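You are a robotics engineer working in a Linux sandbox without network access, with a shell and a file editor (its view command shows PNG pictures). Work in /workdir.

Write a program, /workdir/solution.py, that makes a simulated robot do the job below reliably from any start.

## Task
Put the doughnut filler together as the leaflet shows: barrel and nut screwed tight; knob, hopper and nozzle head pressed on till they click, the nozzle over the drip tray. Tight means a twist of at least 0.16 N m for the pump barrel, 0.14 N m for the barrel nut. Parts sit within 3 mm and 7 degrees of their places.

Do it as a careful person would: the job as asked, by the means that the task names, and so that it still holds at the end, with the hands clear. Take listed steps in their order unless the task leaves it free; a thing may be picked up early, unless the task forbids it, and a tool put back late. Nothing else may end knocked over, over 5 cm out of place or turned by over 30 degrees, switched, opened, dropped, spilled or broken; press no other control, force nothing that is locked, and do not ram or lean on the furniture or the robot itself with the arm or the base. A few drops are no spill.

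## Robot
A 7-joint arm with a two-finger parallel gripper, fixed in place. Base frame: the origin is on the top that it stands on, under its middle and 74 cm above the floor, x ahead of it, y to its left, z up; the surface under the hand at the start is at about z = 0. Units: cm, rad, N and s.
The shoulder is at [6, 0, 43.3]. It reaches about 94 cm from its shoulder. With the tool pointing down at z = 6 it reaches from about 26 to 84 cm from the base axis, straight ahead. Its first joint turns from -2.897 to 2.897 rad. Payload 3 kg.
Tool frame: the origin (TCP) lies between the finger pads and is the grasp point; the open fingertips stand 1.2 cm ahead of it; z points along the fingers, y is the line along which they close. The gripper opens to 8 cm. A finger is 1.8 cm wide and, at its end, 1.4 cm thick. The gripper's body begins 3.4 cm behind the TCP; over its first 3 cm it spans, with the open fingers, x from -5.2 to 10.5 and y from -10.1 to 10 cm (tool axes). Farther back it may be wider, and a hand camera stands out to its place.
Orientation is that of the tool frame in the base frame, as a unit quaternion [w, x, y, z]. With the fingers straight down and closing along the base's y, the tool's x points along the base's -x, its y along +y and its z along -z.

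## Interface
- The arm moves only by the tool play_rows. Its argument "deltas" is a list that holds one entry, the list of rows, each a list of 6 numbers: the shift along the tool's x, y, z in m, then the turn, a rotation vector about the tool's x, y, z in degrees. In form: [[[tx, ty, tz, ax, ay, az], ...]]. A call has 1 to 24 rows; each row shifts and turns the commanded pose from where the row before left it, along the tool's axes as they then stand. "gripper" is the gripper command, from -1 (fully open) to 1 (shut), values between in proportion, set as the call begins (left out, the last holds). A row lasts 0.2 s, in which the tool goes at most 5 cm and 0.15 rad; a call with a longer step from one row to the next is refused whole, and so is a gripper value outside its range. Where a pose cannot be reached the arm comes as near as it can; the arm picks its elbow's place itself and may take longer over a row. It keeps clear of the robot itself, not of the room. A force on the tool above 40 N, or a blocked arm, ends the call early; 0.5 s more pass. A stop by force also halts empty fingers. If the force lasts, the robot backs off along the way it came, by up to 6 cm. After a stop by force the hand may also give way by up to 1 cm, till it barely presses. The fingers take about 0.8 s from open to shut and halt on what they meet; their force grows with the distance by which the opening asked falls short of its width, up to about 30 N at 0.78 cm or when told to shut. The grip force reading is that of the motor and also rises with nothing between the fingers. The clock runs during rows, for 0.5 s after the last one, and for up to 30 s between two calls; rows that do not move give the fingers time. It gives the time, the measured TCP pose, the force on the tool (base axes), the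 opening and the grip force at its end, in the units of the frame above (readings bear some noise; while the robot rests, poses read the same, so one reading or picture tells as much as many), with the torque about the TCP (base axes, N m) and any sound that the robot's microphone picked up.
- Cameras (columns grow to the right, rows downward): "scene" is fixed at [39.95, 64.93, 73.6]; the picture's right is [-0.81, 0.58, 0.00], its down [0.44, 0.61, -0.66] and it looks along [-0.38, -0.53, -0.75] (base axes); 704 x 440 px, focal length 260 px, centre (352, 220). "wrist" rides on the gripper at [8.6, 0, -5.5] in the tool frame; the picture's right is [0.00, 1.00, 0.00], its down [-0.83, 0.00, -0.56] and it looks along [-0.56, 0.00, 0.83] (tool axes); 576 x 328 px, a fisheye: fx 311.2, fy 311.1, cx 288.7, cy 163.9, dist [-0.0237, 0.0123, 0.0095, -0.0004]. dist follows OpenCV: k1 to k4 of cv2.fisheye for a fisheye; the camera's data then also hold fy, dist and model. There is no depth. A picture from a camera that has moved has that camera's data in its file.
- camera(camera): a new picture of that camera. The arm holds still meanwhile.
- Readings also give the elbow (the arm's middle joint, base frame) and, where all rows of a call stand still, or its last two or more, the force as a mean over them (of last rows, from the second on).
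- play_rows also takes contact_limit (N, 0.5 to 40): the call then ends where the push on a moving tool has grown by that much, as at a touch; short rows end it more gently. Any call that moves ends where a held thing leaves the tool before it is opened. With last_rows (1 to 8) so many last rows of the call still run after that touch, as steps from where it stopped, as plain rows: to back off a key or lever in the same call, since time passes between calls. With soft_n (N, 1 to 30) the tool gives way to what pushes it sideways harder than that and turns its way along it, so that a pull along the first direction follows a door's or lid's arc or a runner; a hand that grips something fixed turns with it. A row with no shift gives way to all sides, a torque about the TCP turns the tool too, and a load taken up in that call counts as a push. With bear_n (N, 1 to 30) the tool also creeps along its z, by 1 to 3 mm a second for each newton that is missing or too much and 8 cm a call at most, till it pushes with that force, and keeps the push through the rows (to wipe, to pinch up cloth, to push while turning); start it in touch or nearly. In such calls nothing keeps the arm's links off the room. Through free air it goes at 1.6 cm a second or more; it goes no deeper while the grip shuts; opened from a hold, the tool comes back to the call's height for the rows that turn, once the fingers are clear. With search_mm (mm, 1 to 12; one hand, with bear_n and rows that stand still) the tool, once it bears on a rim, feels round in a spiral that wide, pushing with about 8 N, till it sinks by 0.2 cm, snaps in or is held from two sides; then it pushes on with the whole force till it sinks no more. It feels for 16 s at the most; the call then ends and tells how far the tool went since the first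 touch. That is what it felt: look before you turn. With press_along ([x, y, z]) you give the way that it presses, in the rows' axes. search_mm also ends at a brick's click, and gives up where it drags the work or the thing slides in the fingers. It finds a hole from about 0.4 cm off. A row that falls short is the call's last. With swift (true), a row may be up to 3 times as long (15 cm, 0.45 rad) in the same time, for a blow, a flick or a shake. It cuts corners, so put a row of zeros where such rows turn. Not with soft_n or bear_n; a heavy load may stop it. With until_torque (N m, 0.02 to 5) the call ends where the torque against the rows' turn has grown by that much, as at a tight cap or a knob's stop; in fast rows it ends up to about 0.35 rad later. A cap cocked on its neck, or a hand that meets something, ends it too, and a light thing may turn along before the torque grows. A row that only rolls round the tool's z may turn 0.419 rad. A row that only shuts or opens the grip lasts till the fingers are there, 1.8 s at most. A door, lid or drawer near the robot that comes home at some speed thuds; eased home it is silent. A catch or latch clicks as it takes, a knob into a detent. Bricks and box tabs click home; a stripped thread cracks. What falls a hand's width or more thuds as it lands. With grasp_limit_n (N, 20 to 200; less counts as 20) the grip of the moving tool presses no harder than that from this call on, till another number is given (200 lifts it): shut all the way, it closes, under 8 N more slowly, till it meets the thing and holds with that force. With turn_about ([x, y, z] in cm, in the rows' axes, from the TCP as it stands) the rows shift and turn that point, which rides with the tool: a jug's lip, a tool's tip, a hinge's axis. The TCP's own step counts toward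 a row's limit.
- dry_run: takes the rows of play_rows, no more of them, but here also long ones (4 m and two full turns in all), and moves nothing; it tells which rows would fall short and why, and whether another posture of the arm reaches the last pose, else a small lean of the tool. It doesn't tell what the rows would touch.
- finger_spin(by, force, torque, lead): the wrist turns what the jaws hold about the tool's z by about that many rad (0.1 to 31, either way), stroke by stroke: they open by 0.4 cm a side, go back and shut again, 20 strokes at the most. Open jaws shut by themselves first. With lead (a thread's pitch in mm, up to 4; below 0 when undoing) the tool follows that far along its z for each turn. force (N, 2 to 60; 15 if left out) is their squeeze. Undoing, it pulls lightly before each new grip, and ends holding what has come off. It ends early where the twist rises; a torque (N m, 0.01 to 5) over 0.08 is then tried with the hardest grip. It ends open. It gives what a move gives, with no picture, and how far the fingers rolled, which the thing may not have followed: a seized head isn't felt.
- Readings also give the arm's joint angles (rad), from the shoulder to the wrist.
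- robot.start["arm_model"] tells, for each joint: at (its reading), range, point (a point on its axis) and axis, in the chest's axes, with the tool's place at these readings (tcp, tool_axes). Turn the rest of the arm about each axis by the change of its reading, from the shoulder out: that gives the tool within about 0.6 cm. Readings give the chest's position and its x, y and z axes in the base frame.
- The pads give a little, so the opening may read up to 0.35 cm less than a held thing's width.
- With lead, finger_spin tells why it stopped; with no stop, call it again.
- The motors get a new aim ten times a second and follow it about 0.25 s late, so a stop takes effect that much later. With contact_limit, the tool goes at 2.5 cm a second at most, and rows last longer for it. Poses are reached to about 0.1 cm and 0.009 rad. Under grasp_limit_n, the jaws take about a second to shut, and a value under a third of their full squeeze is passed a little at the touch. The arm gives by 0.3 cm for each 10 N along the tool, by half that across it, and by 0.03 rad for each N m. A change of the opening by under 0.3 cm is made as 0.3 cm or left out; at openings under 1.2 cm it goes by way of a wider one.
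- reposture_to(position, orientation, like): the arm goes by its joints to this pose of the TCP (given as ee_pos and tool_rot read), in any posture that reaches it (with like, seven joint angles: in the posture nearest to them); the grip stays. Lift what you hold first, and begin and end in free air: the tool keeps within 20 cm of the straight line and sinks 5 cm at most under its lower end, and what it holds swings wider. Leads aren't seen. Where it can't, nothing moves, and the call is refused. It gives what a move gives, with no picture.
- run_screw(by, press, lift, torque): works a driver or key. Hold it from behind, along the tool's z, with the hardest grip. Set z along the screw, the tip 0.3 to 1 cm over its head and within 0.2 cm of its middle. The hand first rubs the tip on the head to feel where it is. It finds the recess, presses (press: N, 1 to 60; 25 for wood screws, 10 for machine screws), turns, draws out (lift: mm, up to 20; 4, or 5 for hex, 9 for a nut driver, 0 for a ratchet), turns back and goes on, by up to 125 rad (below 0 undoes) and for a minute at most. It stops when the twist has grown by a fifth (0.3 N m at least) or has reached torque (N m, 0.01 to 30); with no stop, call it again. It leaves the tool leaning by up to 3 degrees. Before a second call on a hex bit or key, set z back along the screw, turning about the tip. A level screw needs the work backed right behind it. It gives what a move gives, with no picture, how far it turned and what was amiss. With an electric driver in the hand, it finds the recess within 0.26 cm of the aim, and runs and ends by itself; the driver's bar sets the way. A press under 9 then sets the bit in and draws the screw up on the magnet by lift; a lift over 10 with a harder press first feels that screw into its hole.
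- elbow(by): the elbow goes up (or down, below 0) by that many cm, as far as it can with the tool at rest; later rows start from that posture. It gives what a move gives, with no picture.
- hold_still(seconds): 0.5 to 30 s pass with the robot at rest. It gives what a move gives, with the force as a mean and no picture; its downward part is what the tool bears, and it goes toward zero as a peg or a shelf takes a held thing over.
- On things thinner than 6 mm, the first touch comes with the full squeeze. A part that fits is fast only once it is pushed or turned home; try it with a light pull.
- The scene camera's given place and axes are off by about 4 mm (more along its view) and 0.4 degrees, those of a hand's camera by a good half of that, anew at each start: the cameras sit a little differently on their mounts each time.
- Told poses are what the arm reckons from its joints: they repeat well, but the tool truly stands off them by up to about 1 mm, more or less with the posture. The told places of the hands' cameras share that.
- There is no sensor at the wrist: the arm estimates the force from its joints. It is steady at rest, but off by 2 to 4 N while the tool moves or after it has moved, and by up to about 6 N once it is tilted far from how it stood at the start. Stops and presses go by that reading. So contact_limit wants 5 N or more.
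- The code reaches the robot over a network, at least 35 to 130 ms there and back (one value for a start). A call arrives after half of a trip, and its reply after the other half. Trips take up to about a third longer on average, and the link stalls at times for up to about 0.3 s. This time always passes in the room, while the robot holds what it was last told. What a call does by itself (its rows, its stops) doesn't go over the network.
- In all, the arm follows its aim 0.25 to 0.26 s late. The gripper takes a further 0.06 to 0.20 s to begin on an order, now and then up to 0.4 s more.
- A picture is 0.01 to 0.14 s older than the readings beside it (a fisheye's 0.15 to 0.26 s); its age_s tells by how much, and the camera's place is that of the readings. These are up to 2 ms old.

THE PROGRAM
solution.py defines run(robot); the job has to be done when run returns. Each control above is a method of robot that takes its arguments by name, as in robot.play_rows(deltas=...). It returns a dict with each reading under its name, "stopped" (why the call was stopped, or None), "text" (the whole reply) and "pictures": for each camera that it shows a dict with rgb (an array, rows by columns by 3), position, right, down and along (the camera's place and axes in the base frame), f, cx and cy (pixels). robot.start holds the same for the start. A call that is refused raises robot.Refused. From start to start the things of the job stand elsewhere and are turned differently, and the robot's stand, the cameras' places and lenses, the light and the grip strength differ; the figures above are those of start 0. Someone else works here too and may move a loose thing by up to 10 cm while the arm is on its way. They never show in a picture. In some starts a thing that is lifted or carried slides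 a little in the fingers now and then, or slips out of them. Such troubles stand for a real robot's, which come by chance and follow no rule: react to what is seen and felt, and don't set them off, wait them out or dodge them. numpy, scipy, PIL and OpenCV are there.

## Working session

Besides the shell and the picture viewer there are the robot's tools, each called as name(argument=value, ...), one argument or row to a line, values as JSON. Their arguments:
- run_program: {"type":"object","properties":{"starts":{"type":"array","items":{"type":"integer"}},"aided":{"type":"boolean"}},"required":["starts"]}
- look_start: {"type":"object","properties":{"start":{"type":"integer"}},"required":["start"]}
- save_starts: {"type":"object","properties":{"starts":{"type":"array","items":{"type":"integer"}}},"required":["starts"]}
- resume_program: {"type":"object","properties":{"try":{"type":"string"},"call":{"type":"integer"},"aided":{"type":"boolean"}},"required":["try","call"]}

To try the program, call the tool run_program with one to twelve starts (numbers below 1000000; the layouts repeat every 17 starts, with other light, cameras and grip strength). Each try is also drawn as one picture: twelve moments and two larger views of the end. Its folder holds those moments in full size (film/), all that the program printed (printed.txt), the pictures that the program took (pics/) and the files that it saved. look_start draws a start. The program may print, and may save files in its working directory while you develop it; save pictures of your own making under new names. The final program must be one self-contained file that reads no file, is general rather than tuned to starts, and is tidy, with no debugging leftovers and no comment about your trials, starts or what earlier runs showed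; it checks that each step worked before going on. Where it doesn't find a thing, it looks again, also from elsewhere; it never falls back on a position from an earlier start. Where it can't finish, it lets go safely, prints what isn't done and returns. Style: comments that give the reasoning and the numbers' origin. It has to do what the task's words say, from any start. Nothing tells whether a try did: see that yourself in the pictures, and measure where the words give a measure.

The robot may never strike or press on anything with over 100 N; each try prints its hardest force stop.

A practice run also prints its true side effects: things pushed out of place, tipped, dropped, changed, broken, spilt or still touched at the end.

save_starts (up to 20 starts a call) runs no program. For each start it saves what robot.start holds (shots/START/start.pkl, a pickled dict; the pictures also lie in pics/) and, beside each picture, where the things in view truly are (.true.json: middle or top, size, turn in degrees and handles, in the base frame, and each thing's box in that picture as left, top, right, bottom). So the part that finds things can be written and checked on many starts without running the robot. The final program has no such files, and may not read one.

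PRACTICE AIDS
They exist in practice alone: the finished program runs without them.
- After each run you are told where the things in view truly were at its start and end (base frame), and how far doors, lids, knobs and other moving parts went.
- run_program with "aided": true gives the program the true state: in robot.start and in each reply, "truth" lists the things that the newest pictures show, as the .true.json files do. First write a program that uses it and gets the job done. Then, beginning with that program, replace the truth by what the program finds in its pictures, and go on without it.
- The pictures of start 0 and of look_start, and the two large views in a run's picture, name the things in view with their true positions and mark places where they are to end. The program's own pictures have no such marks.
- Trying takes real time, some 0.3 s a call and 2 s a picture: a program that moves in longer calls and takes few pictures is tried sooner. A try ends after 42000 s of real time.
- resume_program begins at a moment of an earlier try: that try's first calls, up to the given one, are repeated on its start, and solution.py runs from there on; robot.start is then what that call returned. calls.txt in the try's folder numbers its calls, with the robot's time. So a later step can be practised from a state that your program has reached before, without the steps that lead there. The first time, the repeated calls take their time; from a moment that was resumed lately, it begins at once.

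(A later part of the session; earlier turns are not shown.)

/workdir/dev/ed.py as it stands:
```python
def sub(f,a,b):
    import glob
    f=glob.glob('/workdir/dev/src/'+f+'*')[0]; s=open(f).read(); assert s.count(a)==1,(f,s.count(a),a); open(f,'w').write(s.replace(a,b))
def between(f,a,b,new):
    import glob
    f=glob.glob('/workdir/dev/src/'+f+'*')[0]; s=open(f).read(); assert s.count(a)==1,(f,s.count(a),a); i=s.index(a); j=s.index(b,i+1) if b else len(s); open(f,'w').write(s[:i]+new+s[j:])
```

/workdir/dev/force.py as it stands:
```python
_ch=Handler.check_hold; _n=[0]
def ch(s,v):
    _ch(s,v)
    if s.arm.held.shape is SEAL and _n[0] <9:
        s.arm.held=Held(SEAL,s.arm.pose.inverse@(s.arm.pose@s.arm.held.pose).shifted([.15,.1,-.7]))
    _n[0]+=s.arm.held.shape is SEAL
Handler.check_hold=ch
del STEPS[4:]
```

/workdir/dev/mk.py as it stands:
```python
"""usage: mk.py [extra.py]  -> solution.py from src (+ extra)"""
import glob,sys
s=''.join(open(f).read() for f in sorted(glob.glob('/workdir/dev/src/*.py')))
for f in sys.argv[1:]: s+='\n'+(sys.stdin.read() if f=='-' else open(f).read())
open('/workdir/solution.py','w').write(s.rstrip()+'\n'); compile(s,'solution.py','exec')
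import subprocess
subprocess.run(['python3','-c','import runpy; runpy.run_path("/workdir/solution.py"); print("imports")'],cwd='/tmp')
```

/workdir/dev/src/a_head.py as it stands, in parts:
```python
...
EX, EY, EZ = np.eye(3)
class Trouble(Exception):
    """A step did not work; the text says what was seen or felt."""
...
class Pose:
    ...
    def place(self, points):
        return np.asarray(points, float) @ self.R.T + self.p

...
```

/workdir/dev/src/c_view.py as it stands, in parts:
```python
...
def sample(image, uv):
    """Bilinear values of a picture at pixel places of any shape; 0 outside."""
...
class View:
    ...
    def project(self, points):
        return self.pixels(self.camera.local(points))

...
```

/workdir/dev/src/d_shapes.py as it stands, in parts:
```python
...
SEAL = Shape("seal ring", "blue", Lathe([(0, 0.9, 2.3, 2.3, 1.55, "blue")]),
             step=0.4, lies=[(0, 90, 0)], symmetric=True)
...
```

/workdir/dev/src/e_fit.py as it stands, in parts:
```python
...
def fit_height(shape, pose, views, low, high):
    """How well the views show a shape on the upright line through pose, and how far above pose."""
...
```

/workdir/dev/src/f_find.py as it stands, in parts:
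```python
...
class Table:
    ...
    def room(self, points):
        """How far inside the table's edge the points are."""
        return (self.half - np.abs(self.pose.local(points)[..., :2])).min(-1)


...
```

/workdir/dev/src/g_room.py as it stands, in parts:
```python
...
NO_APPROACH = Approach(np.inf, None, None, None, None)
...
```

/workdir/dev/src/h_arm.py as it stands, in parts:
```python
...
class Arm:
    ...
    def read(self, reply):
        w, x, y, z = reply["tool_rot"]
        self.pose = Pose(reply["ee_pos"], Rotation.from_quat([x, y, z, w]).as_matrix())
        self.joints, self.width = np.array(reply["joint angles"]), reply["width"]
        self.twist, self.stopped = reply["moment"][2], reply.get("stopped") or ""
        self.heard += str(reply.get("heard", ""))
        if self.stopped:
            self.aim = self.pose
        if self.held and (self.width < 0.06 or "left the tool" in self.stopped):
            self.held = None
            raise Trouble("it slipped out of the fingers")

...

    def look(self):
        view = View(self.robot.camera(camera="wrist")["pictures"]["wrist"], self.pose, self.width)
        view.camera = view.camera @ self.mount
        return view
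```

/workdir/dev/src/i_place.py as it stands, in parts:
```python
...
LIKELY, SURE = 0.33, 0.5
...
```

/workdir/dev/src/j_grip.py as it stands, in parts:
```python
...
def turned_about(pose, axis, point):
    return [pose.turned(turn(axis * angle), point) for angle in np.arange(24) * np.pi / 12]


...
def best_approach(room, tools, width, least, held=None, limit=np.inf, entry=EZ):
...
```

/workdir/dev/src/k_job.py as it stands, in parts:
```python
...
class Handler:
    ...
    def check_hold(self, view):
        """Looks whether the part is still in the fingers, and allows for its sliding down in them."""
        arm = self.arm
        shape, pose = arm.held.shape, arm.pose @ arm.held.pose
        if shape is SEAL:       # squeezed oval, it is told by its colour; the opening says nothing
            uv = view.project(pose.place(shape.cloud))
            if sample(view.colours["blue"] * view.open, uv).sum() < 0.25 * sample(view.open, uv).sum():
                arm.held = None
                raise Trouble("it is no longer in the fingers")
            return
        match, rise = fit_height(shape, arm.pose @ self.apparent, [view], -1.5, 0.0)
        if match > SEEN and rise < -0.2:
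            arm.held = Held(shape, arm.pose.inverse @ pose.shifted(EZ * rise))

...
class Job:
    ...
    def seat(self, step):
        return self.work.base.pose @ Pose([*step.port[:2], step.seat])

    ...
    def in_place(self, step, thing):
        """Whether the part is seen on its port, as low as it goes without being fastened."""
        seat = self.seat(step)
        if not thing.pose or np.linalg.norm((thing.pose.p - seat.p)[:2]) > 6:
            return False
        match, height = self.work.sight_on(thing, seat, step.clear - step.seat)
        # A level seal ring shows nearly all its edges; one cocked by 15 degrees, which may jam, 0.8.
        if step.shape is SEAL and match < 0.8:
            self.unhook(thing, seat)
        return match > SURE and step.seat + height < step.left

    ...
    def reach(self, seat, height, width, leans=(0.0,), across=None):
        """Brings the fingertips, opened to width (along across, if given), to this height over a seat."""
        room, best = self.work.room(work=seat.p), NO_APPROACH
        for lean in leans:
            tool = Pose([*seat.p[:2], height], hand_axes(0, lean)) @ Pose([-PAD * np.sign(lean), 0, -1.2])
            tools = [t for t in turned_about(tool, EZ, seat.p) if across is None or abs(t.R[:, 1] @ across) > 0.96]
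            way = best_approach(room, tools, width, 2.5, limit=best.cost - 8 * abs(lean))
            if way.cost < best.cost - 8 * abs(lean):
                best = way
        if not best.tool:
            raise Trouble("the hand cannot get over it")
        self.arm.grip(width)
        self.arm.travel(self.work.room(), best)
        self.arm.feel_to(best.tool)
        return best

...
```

```bash
cd /workdir && ./al 033_start42 154 156 | cut -c1-170; ./al 033_start42 202 204 | cut -c1-170; ./al 033_start38 175 177 | cut -c1-170;  ./al 033_start38 218 220 | cut -c1-170; ./al 033_start38 141 145 | cut -c1-130; ./al 032_start42 242 246 | cut -c1-130
```

```text
154 {'gripper': 0.0793760971944929} t261.8 p[29.01,15.59,8.25] F[0.6,0.0,1.1] Mz0.24 w4.47/30  
155 camera 59 
156  t263.0 p[28.98,15.57,13.48] F[0.8,0.9,-0.8] Mz0.18 w3.71/3 stopped in row 4: the held thing left the tool 
202 {'gripper': 0.07937609719449268} t363.7 p[28.47,16.15,8.28] F[0.9,-0.1,0.1] Mz0.2 w4.38/35  
203 camera 77 
204  t364.9 p[28.53,16.17,13.63] F[0.6,1.5,0.0] Mz0.06 w3.25/0 stopped in row 4: the held thing left the tool 
175 {'gripper': 0.0793760971944929} t313.9 p[29.29,16.74,8.28] F[1.8,1.5,-1.5] Mz0.04 w4.39/28  
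176 camera 65 
177  t315.3 p[29.27,16.75,13.44] F[0.7,0.6,-1.3] Mz-0.11 w3.54/2 stopped in row 4: the held thing left the tool 
218 {'gripper': 0.0793760971944929} t396.4 p[29.48,18.5,8.19] F[1.6,2.8,0.2] Mz-0.03 w4.49/26  
219 camera 82 
220  t398.0 p[29.37,18.39,15.37] F[1.3,1.0,-2.0] Mz-0.01 w3.71/2  
141  t248.3 p[29.7,17.49,12.62] F[0.6,0.5,-1.3] Mz-0.02 w3.54/2  
142 {'cl': 6} t249.9 p[29.69,17.49,10.19] F[1.0,0.1,0.0] Mz-0.01 w3.54/3  
143 {'gripper': -0.0625} t251.0 p[29.68,17.49,10.19] F[1.1,0.1,0.0] Mz-0.01 w4.22/0  
144 {'cl': 6} t252.4 p[29.66,17.48,9.33] F[-0.4,1.4,-0.7] Mz0.12 w4.22/0  
145 {'cl': 6} t253.8 p[29.64,17.47,9.01] F[-0.3,1.3,-0.7] Mz0.01 w4.22/1 stopped in row 2: touch 
242 camera 76 
243  t425.8 p[42.47,2.85,11.74] F[-0.3,0.3,1.0] Mz0.22 w3.54/4  
244 {'cl': 6} t427.4 p[42.43,2.81,9.3] F[1.7,1.4,0.5] Mz0.1 w4.15/25  
245 {'gripper': -0.0625} t428.7 p[42.44,2.82,9.31] F[1.4,1.2,0.4] Mz0.11 w4.49/13  
246 {'cl': 6} t430.6 p[42.43,2.83,8.29] F[1.6,1.7,0.6] Mz0.09 w4.49/13 stopped in row 6: touch 
```

```bash
cd /workdir && python3 - <<'E'
exec(open('dev/ed.py').read())
between('k_','''        if step.shape is SEAL and match < 0.8:''','''        room, best = self.work.room(work=seat.p), NO_APPROACH''','''        return match > (0.8 if step.shape is SEAL else SURE) and step.seat + height < step.left

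    def reach(self, seat, height, width, leans=(0.0,)):
        """Brings the fingertips, opened to width, to this height over a seat."""
''')
sub('k_','''            tools = [t for t in turned_about(tool, EZ, seat.p) if across is None or abs(t.R[:, 1] @ across) > 0.96]
            way = best_approach(room, tools, width, 2.5, limit=best.cost - 8 * abs(lean))
''','''            way = best_approach(room, turned_about(tool, EZ, seat.p), width, 2.5, limit=best.cost - 8 * abs(lean))
''')
between('k_','''        if shape is SEAL:       # squeezed oval''','''        match, rise = fit_height(shape, arm.pose @ self.apparent''','''        if shape is SEAL:
            if not arm.has_ring(view):
                arm.held = None
                raise Trouble("it is no longer in the fingers")
            return
''')
sub('h_','''        if self.held and (self.width < 0.06 or "left the tool" in self.stopped):
''','''        # A soft ring that comes off a stub narrows at once, which feels as if it had left.
        if self.held and (self.width < 0.06 or "left the tool" in self.stopped and not self.has_ring()):
''')
sub('h_','''    def look(self):''','''    def has_ring(self, view=None):
        """Whether a seal ring is in the fingers; squeezed oval, it still fills half of its place with blue."""
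        if self.held.shape is not SEAL:
            return False
        view = view or self.look()
        uv = view.project((self.pose @ self.held.pose).place(SEAL.cloud))
        return sample(view.colours["blue"] * view.open, uv).sum() > 0.25 * sample(view.open, uv).sum()

    def look(self):''')
E
python3 dev/mk.py dev/dbg.py dev/trace.py dev/force.py
```

```text
imports
```

run_program(
  starts=[38,42],
  aided=true,
)

```text
start 38: the program ran to its end; ended at 566 s after 322 calls; force stops 0; side effects: none; picture: runs/038_start38/film.png
truly, at the start (base frame, cm): filler base middle [34.0, 9.1, 3.7], turned -41.0 degrees; valve middle [13.7, 51.7, 0.8], turned 46.0 degrees; seal ring middle [9.9, 25.5, 1.0], turned -45.0 degrees; valve middle [58.6, -4.6, 2.3], turned -163.0 degrees; seal ring middle [-2.9, 38.6, 0.5], turned 132.0 degrees; hopper lid middle [73.3, -12.4, 2.2], turned -156.0 degrees; spring middle [50.6, 16.9, 2.6], turned 22.0 degrees; piston middle [64.4, -7.4, 5.0], turned -162.0 degrees; dose ring middle [28.8, -17.7, 0.6], turned 10.0 degrees; hopper middle [25.2, 37.3, 6.0], turned -51.0 degrees; nozzle head middle [40.4, 23.5, 2.3], turned 59.0 degrees; pump barrel middle [54.7, 0.2, 2.5], turned 32.0 degrees; barrel nut middle [34.9, -26.3, 0.8], turned -86.0 degrees; pump knob middle [17.0, 43.3, 2.0], turned -170.0 degrees; leaflet middle [74.5, 12.3, 13.3], turned -45.0 degrees
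truly, at the end (base frame, cm): filler base middle [34.0, 9.1, 3.7], turned -41.0 degrees; valve middle [43.7, 5.2, 7.0], turned 30.0 degrees; seal ring middle [29.3, 17.3, 7.1], turned -166.0 degrees; valve middle [29.6, 17.5, 7.0], turned 88.0 degrees; seal ring middle [-2.9, 38.6, 0.5], turned 132.0 degrees; hopper lid middle [73.3, -12.4, 2.2], turned -156.0 degrees; spring middle [50.6, 16.9, 2.6], turned 22.0 degrees; piston middle [64.4, -7.4, 5.0], turned -162.0 degrees; dose ring middle [28.8, -17.7, 0.6], turned 10.0 degrees; hopper middle [25.2, 37.3, 6.0], turned -51.0 degrees; nozzle head middle [40.4, 23.5, 2.3], turned 59.0 degrees; pump barrel middle [54.7, 0.2, 2.5], turned 30.0 degrees; pump knob middle [17.0, 43.3, 2.0], turned -170.0 degrees; drying mat middle [16.6, 32.2, 0.3], turned -45.0 degrees; drying mat middle [59.0, -10.3, 0.3], turned -45.0 degrees; leaflet middle [74.5, 12.3, 13.3], turned -45.0 degrees

start 42: the program ran to its end; ended at 606 s after 342 calls; force stops 0; side effects: none; picture: runs/038_start42/film.png
truly, at the start (base frame, cm): filler base middle [33.2, 7.5, 3.7], turned -47.0 degrees; valve middle [41.9, 25.4, 1.8], turned 17.0 degrees; seal ring middle [7.1, 25.4, 1.0], turned -39.0 degrees; valve middle [54.5, -22.9, 2.3], turned -65.0 degrees; seal ring middle [-2.9, 39.5, 0.5], turned 115.0 degrees; hopper lid middle [56.8, -5.7, 2.2], turned 30.0 degrees; spring middle [39.4, 30.3, 2.6], turned -170.0 degrees; piston middle [44.8, 21.7, 4.5], turned -16.0 degrees; dose ring middle [29.2, -16.2, 0.6], turned 125.0 degrees; hopper middle [12.8, 47.6, 6.0], turned -177.0 degrees; nozzle head middle [25.6, 38.6, 3.0], turned -16.0 degrees; pump barrel middle [50.7, 14.2, 2.0], turned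 32.0 degrees; barrel nut middle [59.3, -19.4, 1.3], turned 125.0 degrees; pump knob middle [22.7, -4.2, 1.5], turned -162.0 degrees; leaflet middle [74.5, 12.3, 13.3], turned -45.0 degrees; drying mat middle [58.6, -9.5, 0.3], turned -48.0 degrees
truly, at the end (base frame, cm): filler base middle [33.2, 7.5, 3.7], turned -47.0 degrees; valve middle [29.6, 16.3, 7.0], turned 109.0 degrees; seal ring middle [29.5, 15.8, 7.1], turned -170.0 degrees; valve middle [42.5, 2.7, 7.0], turned 67.0 degrees; seal ring middle [-2.9, 39.5, 0.5], turned 115.0 degrees; spring middle [39.4, 30.3, 2.6], turned -170.0 degrees; piston middle [44.8, 21.7, 4.5], turned -16.0 degrees; dose ring middle [29.2, -16.2, 0.6], turned 125.0 degrees; hopper middle [12.8, 47.6, 6.0], turned -177.0 degrees; nozzle head middle [25.6, 38.6, 3.0], turned -16.0 degrees; pump barrel middle [50.7, 14.2, 2.0], turned 32.0 degrees; pump knob middle [22.7, -4.2, 1.5], turned -162.0 degrees; drying mat middle [13.1, 32.7, 0.3], turned -39.0 degrees; drying mat middle [58.6, -9.5, 0.3], turned -48.0 degrees; leaflet middle [74.5, 12.3, 13.3], turned -45.0 degrees
```

```bash
cd /workdir && for s in 38 42; do r=$(basename $(ls -d runs/*_start$s | tail -1)); echo; echo $r; ./lf $r '/== .* seal/,$p' | grep -E "sight|rel|press|!!|CRASH|Error" | sed 's/err.*tilt0//; s/\] \[.*//' | cut -c1-70 | tr '\n' '|'; done
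```

```text
038_start38
 rel 159 [29.73 17.43 6.6| sight 58 seal 0.45 0.45 /38|!! 165 seal: it is not seen in its place| sight 62 seal 0.29 1.34 /38|!! 191 seal: it slipped out of the fingers| sight 76 seal 0.29 1.37 /38|!! 234 seal: the arm did not get through: stopped in row 4: the held t|!! 238 seal: it is no longer in the fingers| shows 90 barrel nut True 0.95 0.35 err[-0.15 -0.03 0.28] tilt3/0|!! 270 seal: the arm did not get through: stopped in row 3: the held t| rel 275 [49.91 -30. -0.38| rel 314 [29.88 17.57 6.69| sight 115 seal 0.48 0.30 /41|!! 320 seal: it is not seen in its place|!! 322 Not fitted: seal, seal ring|
038_start42
 rel 122 [29.79 16.32 6.6| sight 46 seal 0.41 1.58 /39|!! 128 seal: it is not seen in its place| sight 50 seal 0.29 2.04 /39|!! 154 seal: it slipped out of the fingers| shows 60 barrel True 0.65 0.10 err[0.07 -0.16 0.03] tilt92/91| sight 66 seal 0.37 1.17 /70|!! 204 seal: it slipped out of the fingers| shows 79 barrel True 0.74 0.06 err[0.07 -0.16 0.03] tilt92/91| sight 85 seal 0.33 1.12 /70|!! 255 seal: the arm did not get through: stopped in row 2: the held t|!! 258 seal: it is no longer in the fingers| shows 101 barrel nut True 0.62 0.24 err[0.01 -0.19 0.31] tilt4/0| rel 307 [44.02 -22.05 -0.35| rel 331 [29.76 16.35 6.56| sight 123 seal 0.31 2.04 /39|!! 337 seal: it is not seen in its place|!! 339 Not fitted: seal, seal ring|
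```

```bash
cd /workdir; wc dev/src/*.py; cat dev/src/k_job.py
```

```text
  108   335  2887 dev/src/a_head.py
   80   554  4165 dev/src/b_kin.py
  168  1039  8297 dev/src/c_view.py
  209  1487 11633 dev/src/d_shapes.py
   96   669  5287 dev/src/e_fit.py
  223  1480 12640 dev/src/f_find.py
  202  1388 10848 dev/src/g_room.py
  124   630  5882 dev/src/h_arm.py
  220  1389 11763 dev/src/i_place.py
  132  1023  7009 dev/src/j_grip.py
  384  2211 18697 dev/src/k_job.py
 1946 12205 99108 total
# ------------------------------------------------------------ moving parts

def resting_poses(shape, rest, spot):
    poses = turned_about(shape.resting(rest, spot), EZ, spot)
    if abs(rest[2, 2]) > 0.99:
        return poses
    return [p for pose in poses[::2] for p in lookalikes(shape, pose)[::12]]


class Handler:
    """Takes parts up, carries them and sets them down."""

    def __init__(self, arm, work):
        self.arm, self.work = arm, work
        self.thing = self.apparent = None       # the part last taken up, and how it looked in the hand

    def pick(self, thing, plan):
        arm, shape, grip, way = self.arm, thing.shape, plan.grip, plan.pick
        arm.grip(grip.opening, grasp_limit_n=200)
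        arm.travel(self.work.room(), way)
        # A part found again just where it seemed to be gone is only hard to see from above.
        faint = np.linalg.norm(thing.middle - thing.missed_at) < 0.5
        for stop in (way.near, way.tool):
            if not faint and not self.work.shows([arm.look()], thing, least=BARE):
                thing.missed_at = thing.middle
                raise Trouble("it is no longer where it was seen")
            arm.feel_to(stop)
        # A full grip would fold a seal ring; 9 mm under its size holds it with about 3 N.
        arm.grip(grip.width - 0.9 if shape is SEAL else 0)
        if shape is not SEAL and (arm.width < 0.1 or abs(arm.width - grip.width) > 0.45):
            raise Trouble(f"the fingers shut to {arm.width:.1f} cm, not {grip.width:.1f} cm")
        pose = way.tool @ grip.tool.inverse
        arm.held = Held(shape, arm.pose.inverse @ pose)
        self.thing, thing.pose, thing.leads = thing, None, [pose]
        # One picture misjudges depth, but later ones err alike: compared with it they show a slide.
        spread = [0.3, 0.05, 0.3, 0.005, 0.05, 0.005]
        self.apparent = arm.pose.inverse @ fit(shape, pose, [arm.look()], spread, 0.5, arm.pose.R)
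        arm.move(way.top)

    def check_hold(self, view):
        """Looks whether the part is still in the fingers, and allows for its sliding down in them."""
        arm = self.arm
        shape, pose = arm.held.shape, arm.pose @ arm.held.pose
        if shape is SEAL:
            if not arm.has_ring(view):
                arm.held = None
                raise Trouble("it is no longer in the fingers")
            return
        match, rise = fit_height(shape, arm.pose @ self.apparent, [view], -1.5, 0.0)
        if match > SEEN and rise < -0.2:
            arm.held = Held(shape, arm.pose.inverse @ pose.shifted(EZ * rise))

    def carry(self, way, goal, height):
        """Brings the held part to height cm above goal; gives the tool's pose that puts it there."""
        arm = self.arm
        arm.travel(self.work.room(), way)
        view = arm.look()
        self.check_hold(view)
        if goal.p[2] >= DECK - 0.1 and not self.work.shows([view], self.work.base, 0.6):
            raise Trouble("the filler is not where it was")
        tool = goal @ arm.held.pose.inverse
        arm.move(tool.shifted(EZ * height))
        return tool

    def release(self, pose, way):
        arm = self.arm
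        arm.held, self.thing.pose, self.thing.leads = None, pose, []
        arm.grip(arm.width + 1.1)
        arm.rise(max(4, way.top.p[2] - arm.aim.p[2]))

    def set_down(self, way, goal):
        tool = self.carry(way, goal, 1.8)
        self.arm.line(tool.shifted(-EZ * 0.4), 1.0, contact_limit=5)
        self.release(goal, way)
        self.thing = None

    def stage(self, thing, rests):
        """A plan that puts the part on a free spot, in the first of these rests that can be had."""
        room = self.work.room(thing)
        spots = list(islice(room.free_spots(thing.middle), 3))
        for rest, spot in product(rests, spots):
            plan = plan_move(thing.shape, room, thing.pose, room, resting_poses(thing.shape, rest, spot), 4)
            if plan.grip:
                return plan
        return NO_PLAN

    def put_aside(self, thing):
        self.work.locate(thing)
        plan = self.stage(thing, thing.shape.rests)
        if plan.grip:
            self.pick(thing, plan)
            self.set_down(plan.place, plan.goal)

    def clear_round(self, thing):
        """Puts aside the neighbouring part that most keeps the hand from this one."""
        work = self.work
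        costs = {other: pick_cost(thing, work.room(thing, other)) for other in work.known(thing)
                 if other.loose and np.linalg.norm(other.middle - thing.middle) < 16}
        if min(costs.values(), default=np.inf) >= pick_cost(thing, work.room(thing)):
            raise Trouble("there is no way to take hold of it")
        self.put_aside(min(costs, key=costs.get))

    def fetch(self, thing, seat, height):
        """Takes a part up so that it can go straight down onto its seat from height cm above.

        One that lies, or stands awkwardly, is first stood up on a free spot: it is then seen
        and held more exactly.
        """
        shape, work = thing.shape, self.work
        goals = turned_about(seat, EZ, seat.p) if shape.round else [seat]
        for _ in range(5):
            work.locate(thing)
            room, goal_room = work.room(thing), work.room(thing, work=seat.p)
            plan = direct = plan_move(shape, room, thing.pose, goal_room, goals, height)
            if direct.cost > 2.5:
                aside = self.stage(thing, shape.rests[:1])
                if aside.cost < direct.cost + 2 and plan_move(shape, room, aside.goal, goal_room, goals, height,
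                                                              direct.cost - 2).grip:
                    plan = aside
            if not plan.grip:
                plan = self.stage(thing, shape.rests[1:])
            if not plan.grip:
                self.clear_round(thing)
                continue
            self.pick(thing, plan)
            if plan is direct:
                return plan
            self.set_down(plan.place, plan.goal)
        raise Trouble("it could not be stood up")

    def retreat(self):
        """After trouble: puts a held part aside, and brings the open hand up into free air."""
        arm, thing = self.arm, self.thing
        if not arm.held:
            arm.grip(arm.width + 1.1)
            if thing and thing.loose:       # a lost part is first sought under the hand
                thing.pose, thing.astray = thing.pose or Pose(arm.pose.p * [1, 1, 0]), True
        room = self.work.room()
        near = [t for t in self.work.fitted if np.linalg.norm((t.pose.p - arm.pose.p)[:2]) < 6]
        top = max([room.safe_height] + [t.pose.p[2] + t.shape.height + 1 for t in near])
        arm.line(arm.aim.shifted(EZ * max(0.5, top - room.lowest(arm.aim, arm.held))), contact_limit=25)
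        if arm.held:
            shape, in_hand = arm.held
            for rest, spot in product(shape.rests, islice(room.free_spots(arm.pose.p), 3)):
                tools = [pose @ in_hand.inverse for pose in resting_poses(shape, rest, spot)]
                way = best_approach(room, tools, arm.width + 1, 4, arm.held)
                if way.tool:
                    return self.set_down(way, way.tool @ in_hand)


# ------------------------------------------------------------------ the job

# Heights (cm) of a part's underside, measured by touch: at which it clears what it goes onto,
# under which it has surely entered, down to which the fingers take it, the highest at which it is
# seen when let go there (the spring's coils look alike one turn up), and at its seat.
Step = namedtuple("Step", "shape port clear entered lowest left seat")
STEPS = [Step(VALVE, INLET, 7.4, 6.3, 5.2, 5.65, 5.2),
         Step(VALVE, OUTLET, 7.4, 6.3, 5.2, 5.65, 5.2),
         Step(SEAL, INLET, 8.8, 7.9, 7.0, 8.2, 5.2),
         Step(SEAL, OUTLET, 8.8, 7.9, 7.0, 8.2, 5.2),
         Step(BARREL, PUMP, 6.55, 6.2, 5.85, 6.3, 5.25),
         Step(SPRING, PUMP, 13.75, 12.0, 10.9, 8.3, 6.45),
         Step(PISTON, PUMP, 13.75, 12.3, 11.5, 12.1, 11.5),
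         Step(NUT, PUMP, 20.5, 14.2, 13.3, 13.9, 12.7),
         Step(DOSE, PUMP, 20.5, 18.0, 16.9, 14.8, 14.3),
         Step(KNOB, PUMP, 20.5, 20.1, 19.65, 20.3, 19.5),
         Step(HOPPER, INLET, 8.8, 6.9, 6.3, 7.1, 6.1),
         Step(NOZZLE, OUTLET, 8.8, 7.1, 6.8, 7.2, 6.1),
         Step(LID, INLET, 17.1, 16.7, 16.3, 16.8, 16.3)]
PITCH, THREAD = 0.2, 6 * np.pi      # both threads take three turns of 2 mm
GIVE = 0.03     # cm by which the arm yields to each newton along the tool
TRIES = 6


class Job:
    """Fits the parts, one step after the other."""

    def __init__(self, robot):
        self.arm = Arm(robot)
        self.work = Workplace(self.arm)
        self.handler = Handler(self.arm, self.work)
        self.turned = 0.0       # how far the part last put on has been screwed

    def seat(self, step):
        return self.work.base.pose @ Pose([*step.port[:2], step.seat])

    def insert(self, step, thing):
        """Puts the part on its port as far as it goes in the fingers, and lets go."""
        arm = self.arm
        goal = self.seat(step).shifted(EZ * (step.lowest - step.seat))
        height = step.clear + 1.5 - step.lowest
        plan = self.handler.fetch(thing, goal, height)
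        tool = self.handler.carry(plan.place, plan.goal, height)
        arm.heard, self.turned = "", 0.0
        if step.shape is SEAL:      # once it is round the valve, let it spring back nearly round
            arm.line(tool.shifted(EZ * 0.9), contact_limit=6)
            arm.grip(4.25)
            arm.line(tool, 1.2, contact_limit=6)    # a first touch on the stub's rim is a mere jolt
        for feels_left in (2, 1, 0):
            arm.line(arm.aim.shifted(EZ * (tool.p[2] - 0.4 - arm.aim.p[2])), 1.2, contact_limit=6)
            if arm.pose.p[2] - tool.p[2] < step.entered - step.lowest:
                break
            if not feels_left:
                raise Trouble(f"it stuck {arm.pose.p[2] - tool.p[2]:.1f} cm too high")
            arm.bear(10, 1, search_mm=5)
        if step.shape in (KNOB, NOZZLE) and "snap" not in arm.heard:
            arm.bear(28, 1.6)
        self.handler.release(self.seat(step), plan.place)

    def in_place(self, step, thing):
        """Whether the part is seen on its port, as low as it goes without being fastened."""
        seat = self.seat(step)
        if not thing.pose or np.linalg.norm((thing.pose.p - seat.p)[:2]) > 6:
            return False
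        match, height = self.work.sight_on(thing, seat, step.clear - step.seat)
        # A level seal ring shows nearly all its edges; one cocked by 15 degrees, which may jam, 0.8.
        return match > (0.8 if step.shape is SEAL else SURE) and step.seat + height < step.left

    def reach(self, seat, height, width, leans=(0.0,)):
        """Brings the fingertips, opened to width, to this height over a seat."""
        room, best = self.work.room(work=seat.p), NO_APPROACH
        for lean in leans:
            tool = Pose([*seat.p[:2], height], hand_axes(0, lean)) @ Pose([-PAD * np.sign(lean), 0, -1.2])
            way = best_approach(room, turned_about(tool, EZ, seat.p), width, 2.5, limit=best.cost - 8 * abs(lean))
            if way.cost < best.cost - 8 * abs(lean):
                best = way
        if not best.tool:
            raise Trouble("the hand cannot get over it")
        self.arm.grip(width)
        self.arm.travel(self.work.room(), best)
        self.arm.feel_to(best.tool)
        return best

    def press(self, step, width, force):
        """Pushes a part to its seat with the fingertips; gives how far above it they stopped.

        The hand is aimed under the seat by as much as the arm yields to this force.
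        """
        arm, above = self.arm, step.left + 0.8 - step.seat
        way = self.reach(self.seat(step), step.seat + step.shape.height + above, width, (0.0, 0.15, -0.15, 0.3, -0.3))
        arm.line(way.tool.shifted(-EZ * (above + GIVE * force)), 0.8, contact_limit=force + 3)
        left = above + arm.pose.p[2] - way.tool.p[2]
        arm.rise(1.5, 2.0)      # eased off, since the pads may cling to the part
        arm.move(way.top)
        return left

    def screw_barrel(self, seat):
        """Spins the barrel in by its upper end, to 0.4 N m: well over the 0.16 N m asked for."""
        arm = self.arm
        way = self.reach(seat, seat.p[2] + 6.7, 5.2)
        for _ in range(3):
            arm.spin(by=THREAD + 3, force=20, torque=0.4, lead=10 * PITCH)
            if arm.stopped:
                break
        tight = "torque asked for" in arm.stopped
        arm.grip(5.2)
        arm.rise(way.top.p[2] - arm.aim.p[2])
        if not tight:
            raise Trouble("it did not get tight")

    def nut_stroke(self, seat):
        """The widest easy turn, in steps of 0.1 rad, of a hand that leans 43 degrees to pass the rod."""
        room, kinematics = self.work.room(work=seat.p), self.arm.kinematics
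        least, best = np.inf, None
        for first in spaced(0, 2 * np.pi, 0.25):
            poses = [Pose(seat.p + EZ * (1.15 - PITCH * angle / (2 * np.pi)), hand_axes(first - angle, -0.75))
                     @ Pose([0, 0, -0.3]) for angle in np.arange(25) * 0.1]
            way = room.approach(poses[0], 6.2, 3)
            q, worst = way.posture, way.cost
            for count, pose in enumerate(poses):
                if worst >= least:
                    break
                before, (q, strain) = q, kinematics.nearest(q, pose)
                jump = np.inf if count and np.abs(q - before).max() > 0.3 else 0
                worst = max(worst, strain + jump + crowding(min(room.hand_gap(pose, 6.2), room.arm_gap(q))))
                if count > 3 and worst + 30 / count < least:
                    least, best = worst + 30 / count, (way, poses[:count + 1])
        if not best:
            raise Trouble("there is no room to turn it")
        return best

    def screw_nut(self, seat):
        """Turns the nut stroke by stroke, the last of the way in small steps, till it is tight."""
        arm = self.arm
        way, stroke = self.nut_stroke(seat)
        arm.grip(6.2)
        arm.travel(self.work.room(), way)
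        arm.feel_to(way.tool)
        tight = False
        while not tight and self.turned < 2 * THREAD:
            arm.grip(0, grasp_limit_n=20)       # the pads then slip before the thread takes harm
            if abs(arm.width - 4.9) > 0.4:
                raise Trouble("it is not between the fingers")
            slack, at = arm.twist, int(np.clip((THREAD - 1.2 - self.turned) / 0.1, 0, len(stroke) - 1))
            self.turned += 0.1 * at
            arm.follow(stroke[1:at + 1])
            while at < len(stroke) - 1 and arm.twist - slack < 0.35:
                arm.move(stroke[int(at)].toward(stroke[int(at) + 1], at % 1 + 0.5))
                at, self.turned = at + 0.5, self.turned + 0.05
            # The twist reads off by up to 0.2 N m after each move, but is steady at rest: what it
            # drops by as the fingers open is the true twist. Twice the 0.14 N m asked for is tight.
            wound = arm.twist
            arm.grip(6.2)
            tight = wound - arm.twist > 0.28
            arm.follow(stroke[int(at)::-1])
        arm.move(way.top)
        if not tight:
            raise Trouble("it did not get tight")

    def fasten(self, step):
        """Presses or screws a part home; valves, spring, piston, dose ring and lid lie loose."""
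        shape = step.shape
        if shape is SEAL:
            # The fingertips pass the 3 cm stub by 2 mm and ride on the ring.
            if self.press(step, 3.4, 28) > 0.2:
                raise Trouble("it did not go down its stub")
        elif shape is BARREL:
            self.screw_barrel(self.seat(step))
        elif shape is NUT:
            self.screw_nut(self.seat(step))
        elif shape in (KNOB, HOPPER, NOZZLE):
            for force in (22, 30):
                if "snap" not in self.arm.heard:
                    self.press(step, 8 if shape is HOPPER else 0, force)
            if "snap" not in self.arm.heard:
                raise Trouble("it did not click")

    def fit_part(self, step, thing):
        if not self.in_place(step, thing):
            self.insert(step, thing)
            if not self.in_place(step, thing):
                raise Trouble("it is not seen in its place")
        thing.pose, thing.astray = self.seat(step), False
        self.fasten(step)
        thing.loose = False
        self.work.fitted.append(thing)

    def make_way(self, thing):
        """Puts a part aside if the growing filler would shut it in before its turn."""
        work = self.work
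        earlier = takewhile(lambda step: step.shape is not thing.shape, STEPS)
        room = Room(self.arm, work.table, work.known(thing) + [Thing(step.shape, self.seat(step)) for step in earlier])
        later = pick_cost(thing, room) if thing.pose else 0
        if later > 5 and pick_cost(thing, work.room(thing)) < later - 2:
            self.handler.put_aside(thing)

    def persist(self, subject, action, *arguments, tries=TRIES):
        """Does an action; after trouble it frees the hand and tries again. Tells whether it worked."""
        for attempt in range(tries):
            try:
                if attempt:
                    place = self.arm.pose.p
                    self.handler.retreat()
                    self.work.check_base()
                    if attempt > 1:
                        self.work.check_round(place)
                action(*arguments)
                return True
            except (Trouble, self.arm.robot.Refused) as trouble:
                print(f"{subject}: {trouble}")
                self.arm.failed.append(self.arm.errand)
        return False

    def assemble(self):
        """Does the steps in order, as far as they work."""
        work = self.work
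        if not self.persist("looking round", work.take_stock, tries=3):
            return
        for thing in work.loose():
            if not self.persist(thing.shape.name, self.make_way, thing):
                return
        for step in STEPS:
            # Of two like parts, the one that stands upright is the easier.
            thing = min((t for t in work.loose() if t.shape is step.shape), key=lambda t: t.pose.tilt if t.pose else 4)
            if not self.persist(thing.shape.name, self.fit_part, step, thing):
                return


def run(robot):
    job = Job(robot)
    job.assemble()
    job.persist("clearing the hand", job.handler.retreat, tries=3)
    left = [step.shape.name for step in STEPS[len(job.work.fitted):]]
    print("Not fitted: " + ", ".join(left) if left else "The filler is put together.")
```

```bash
cd /workdir; cat dev/mk.py; cat dev/ed.py; cat sm; cat lf; cat al
```

```text
"""usage: mk.py [extra.py]  -> solution.py from src (+ extra)"""
import glob,sys
s=''.join(open(f).read() for f in sorted(glob.glob('/workdir/dev/src/*.py')))
for f in sys.argv[1:]: s+='\n'+(sys.stdin.read() if f=='-' else open(f).read())
open('/workdir/solution.py','w').write(s.rstrip()+'\n'); compile(s,'solution.py','exec')
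import subprocess
subprocess.run(['python3','-c','import runpy; runpy.run_path("/workdir/solution.py"); print("imports")'],cwd='/tmp')
def sub(f,a,b):
    import glob
    f=glob.glob('/workdir/dev/src/'+f+'*')[0]; s=open(f).read(); assert s.count(a)==1,(f,s.count(a),a); open(f,'w').write(s.replace(a,b))
def between(f,a,b,new):
    import glob
    f=glob.glob('/workdir/dev/src/'+f+'*')[0]; s=open(f).read(); assert s.count(a)==1,(f,s.count(a),a); i=s.index(a); j=s.index(b,i+1) if b else len(s); open(f,'w').write(s[:i]+new+s[j:])
#!/bin/bash
for d in /workdir/runs/$1*; do echo -n "$(basename $d): "; grep -A12 CRASH $d/log.txt;  grep -E '^!!|END|feel' $d/log.txt | cut -c1-150 | sed 's/, /,/g; s/^ *//' | tr '\n' '|'; echo; done
#!/bin/bash
sed -e 's/  */ /g; s/\[ /[/g; s/ \]/]/g; s/pump //; s/ ring//' /workdir/runs/$1/log.txt | sed -n "$2" | cut -c1-140
#!/bin/bash
# al run from to
d=$(ls -d /workdir/runs/$1* | tail -1); awk -v a=$2 -v b=$3 '$1>=a && $1<=b' $d/all.txt | sed -e 's/ (the readings are from after the stop)//; s/, /,/g; s/contact_limit/cl/; s/play_r //' | if [ -z "$4" ]; then sed 's/ q \[.*//'; else cat; fi | cut -c1-230
```

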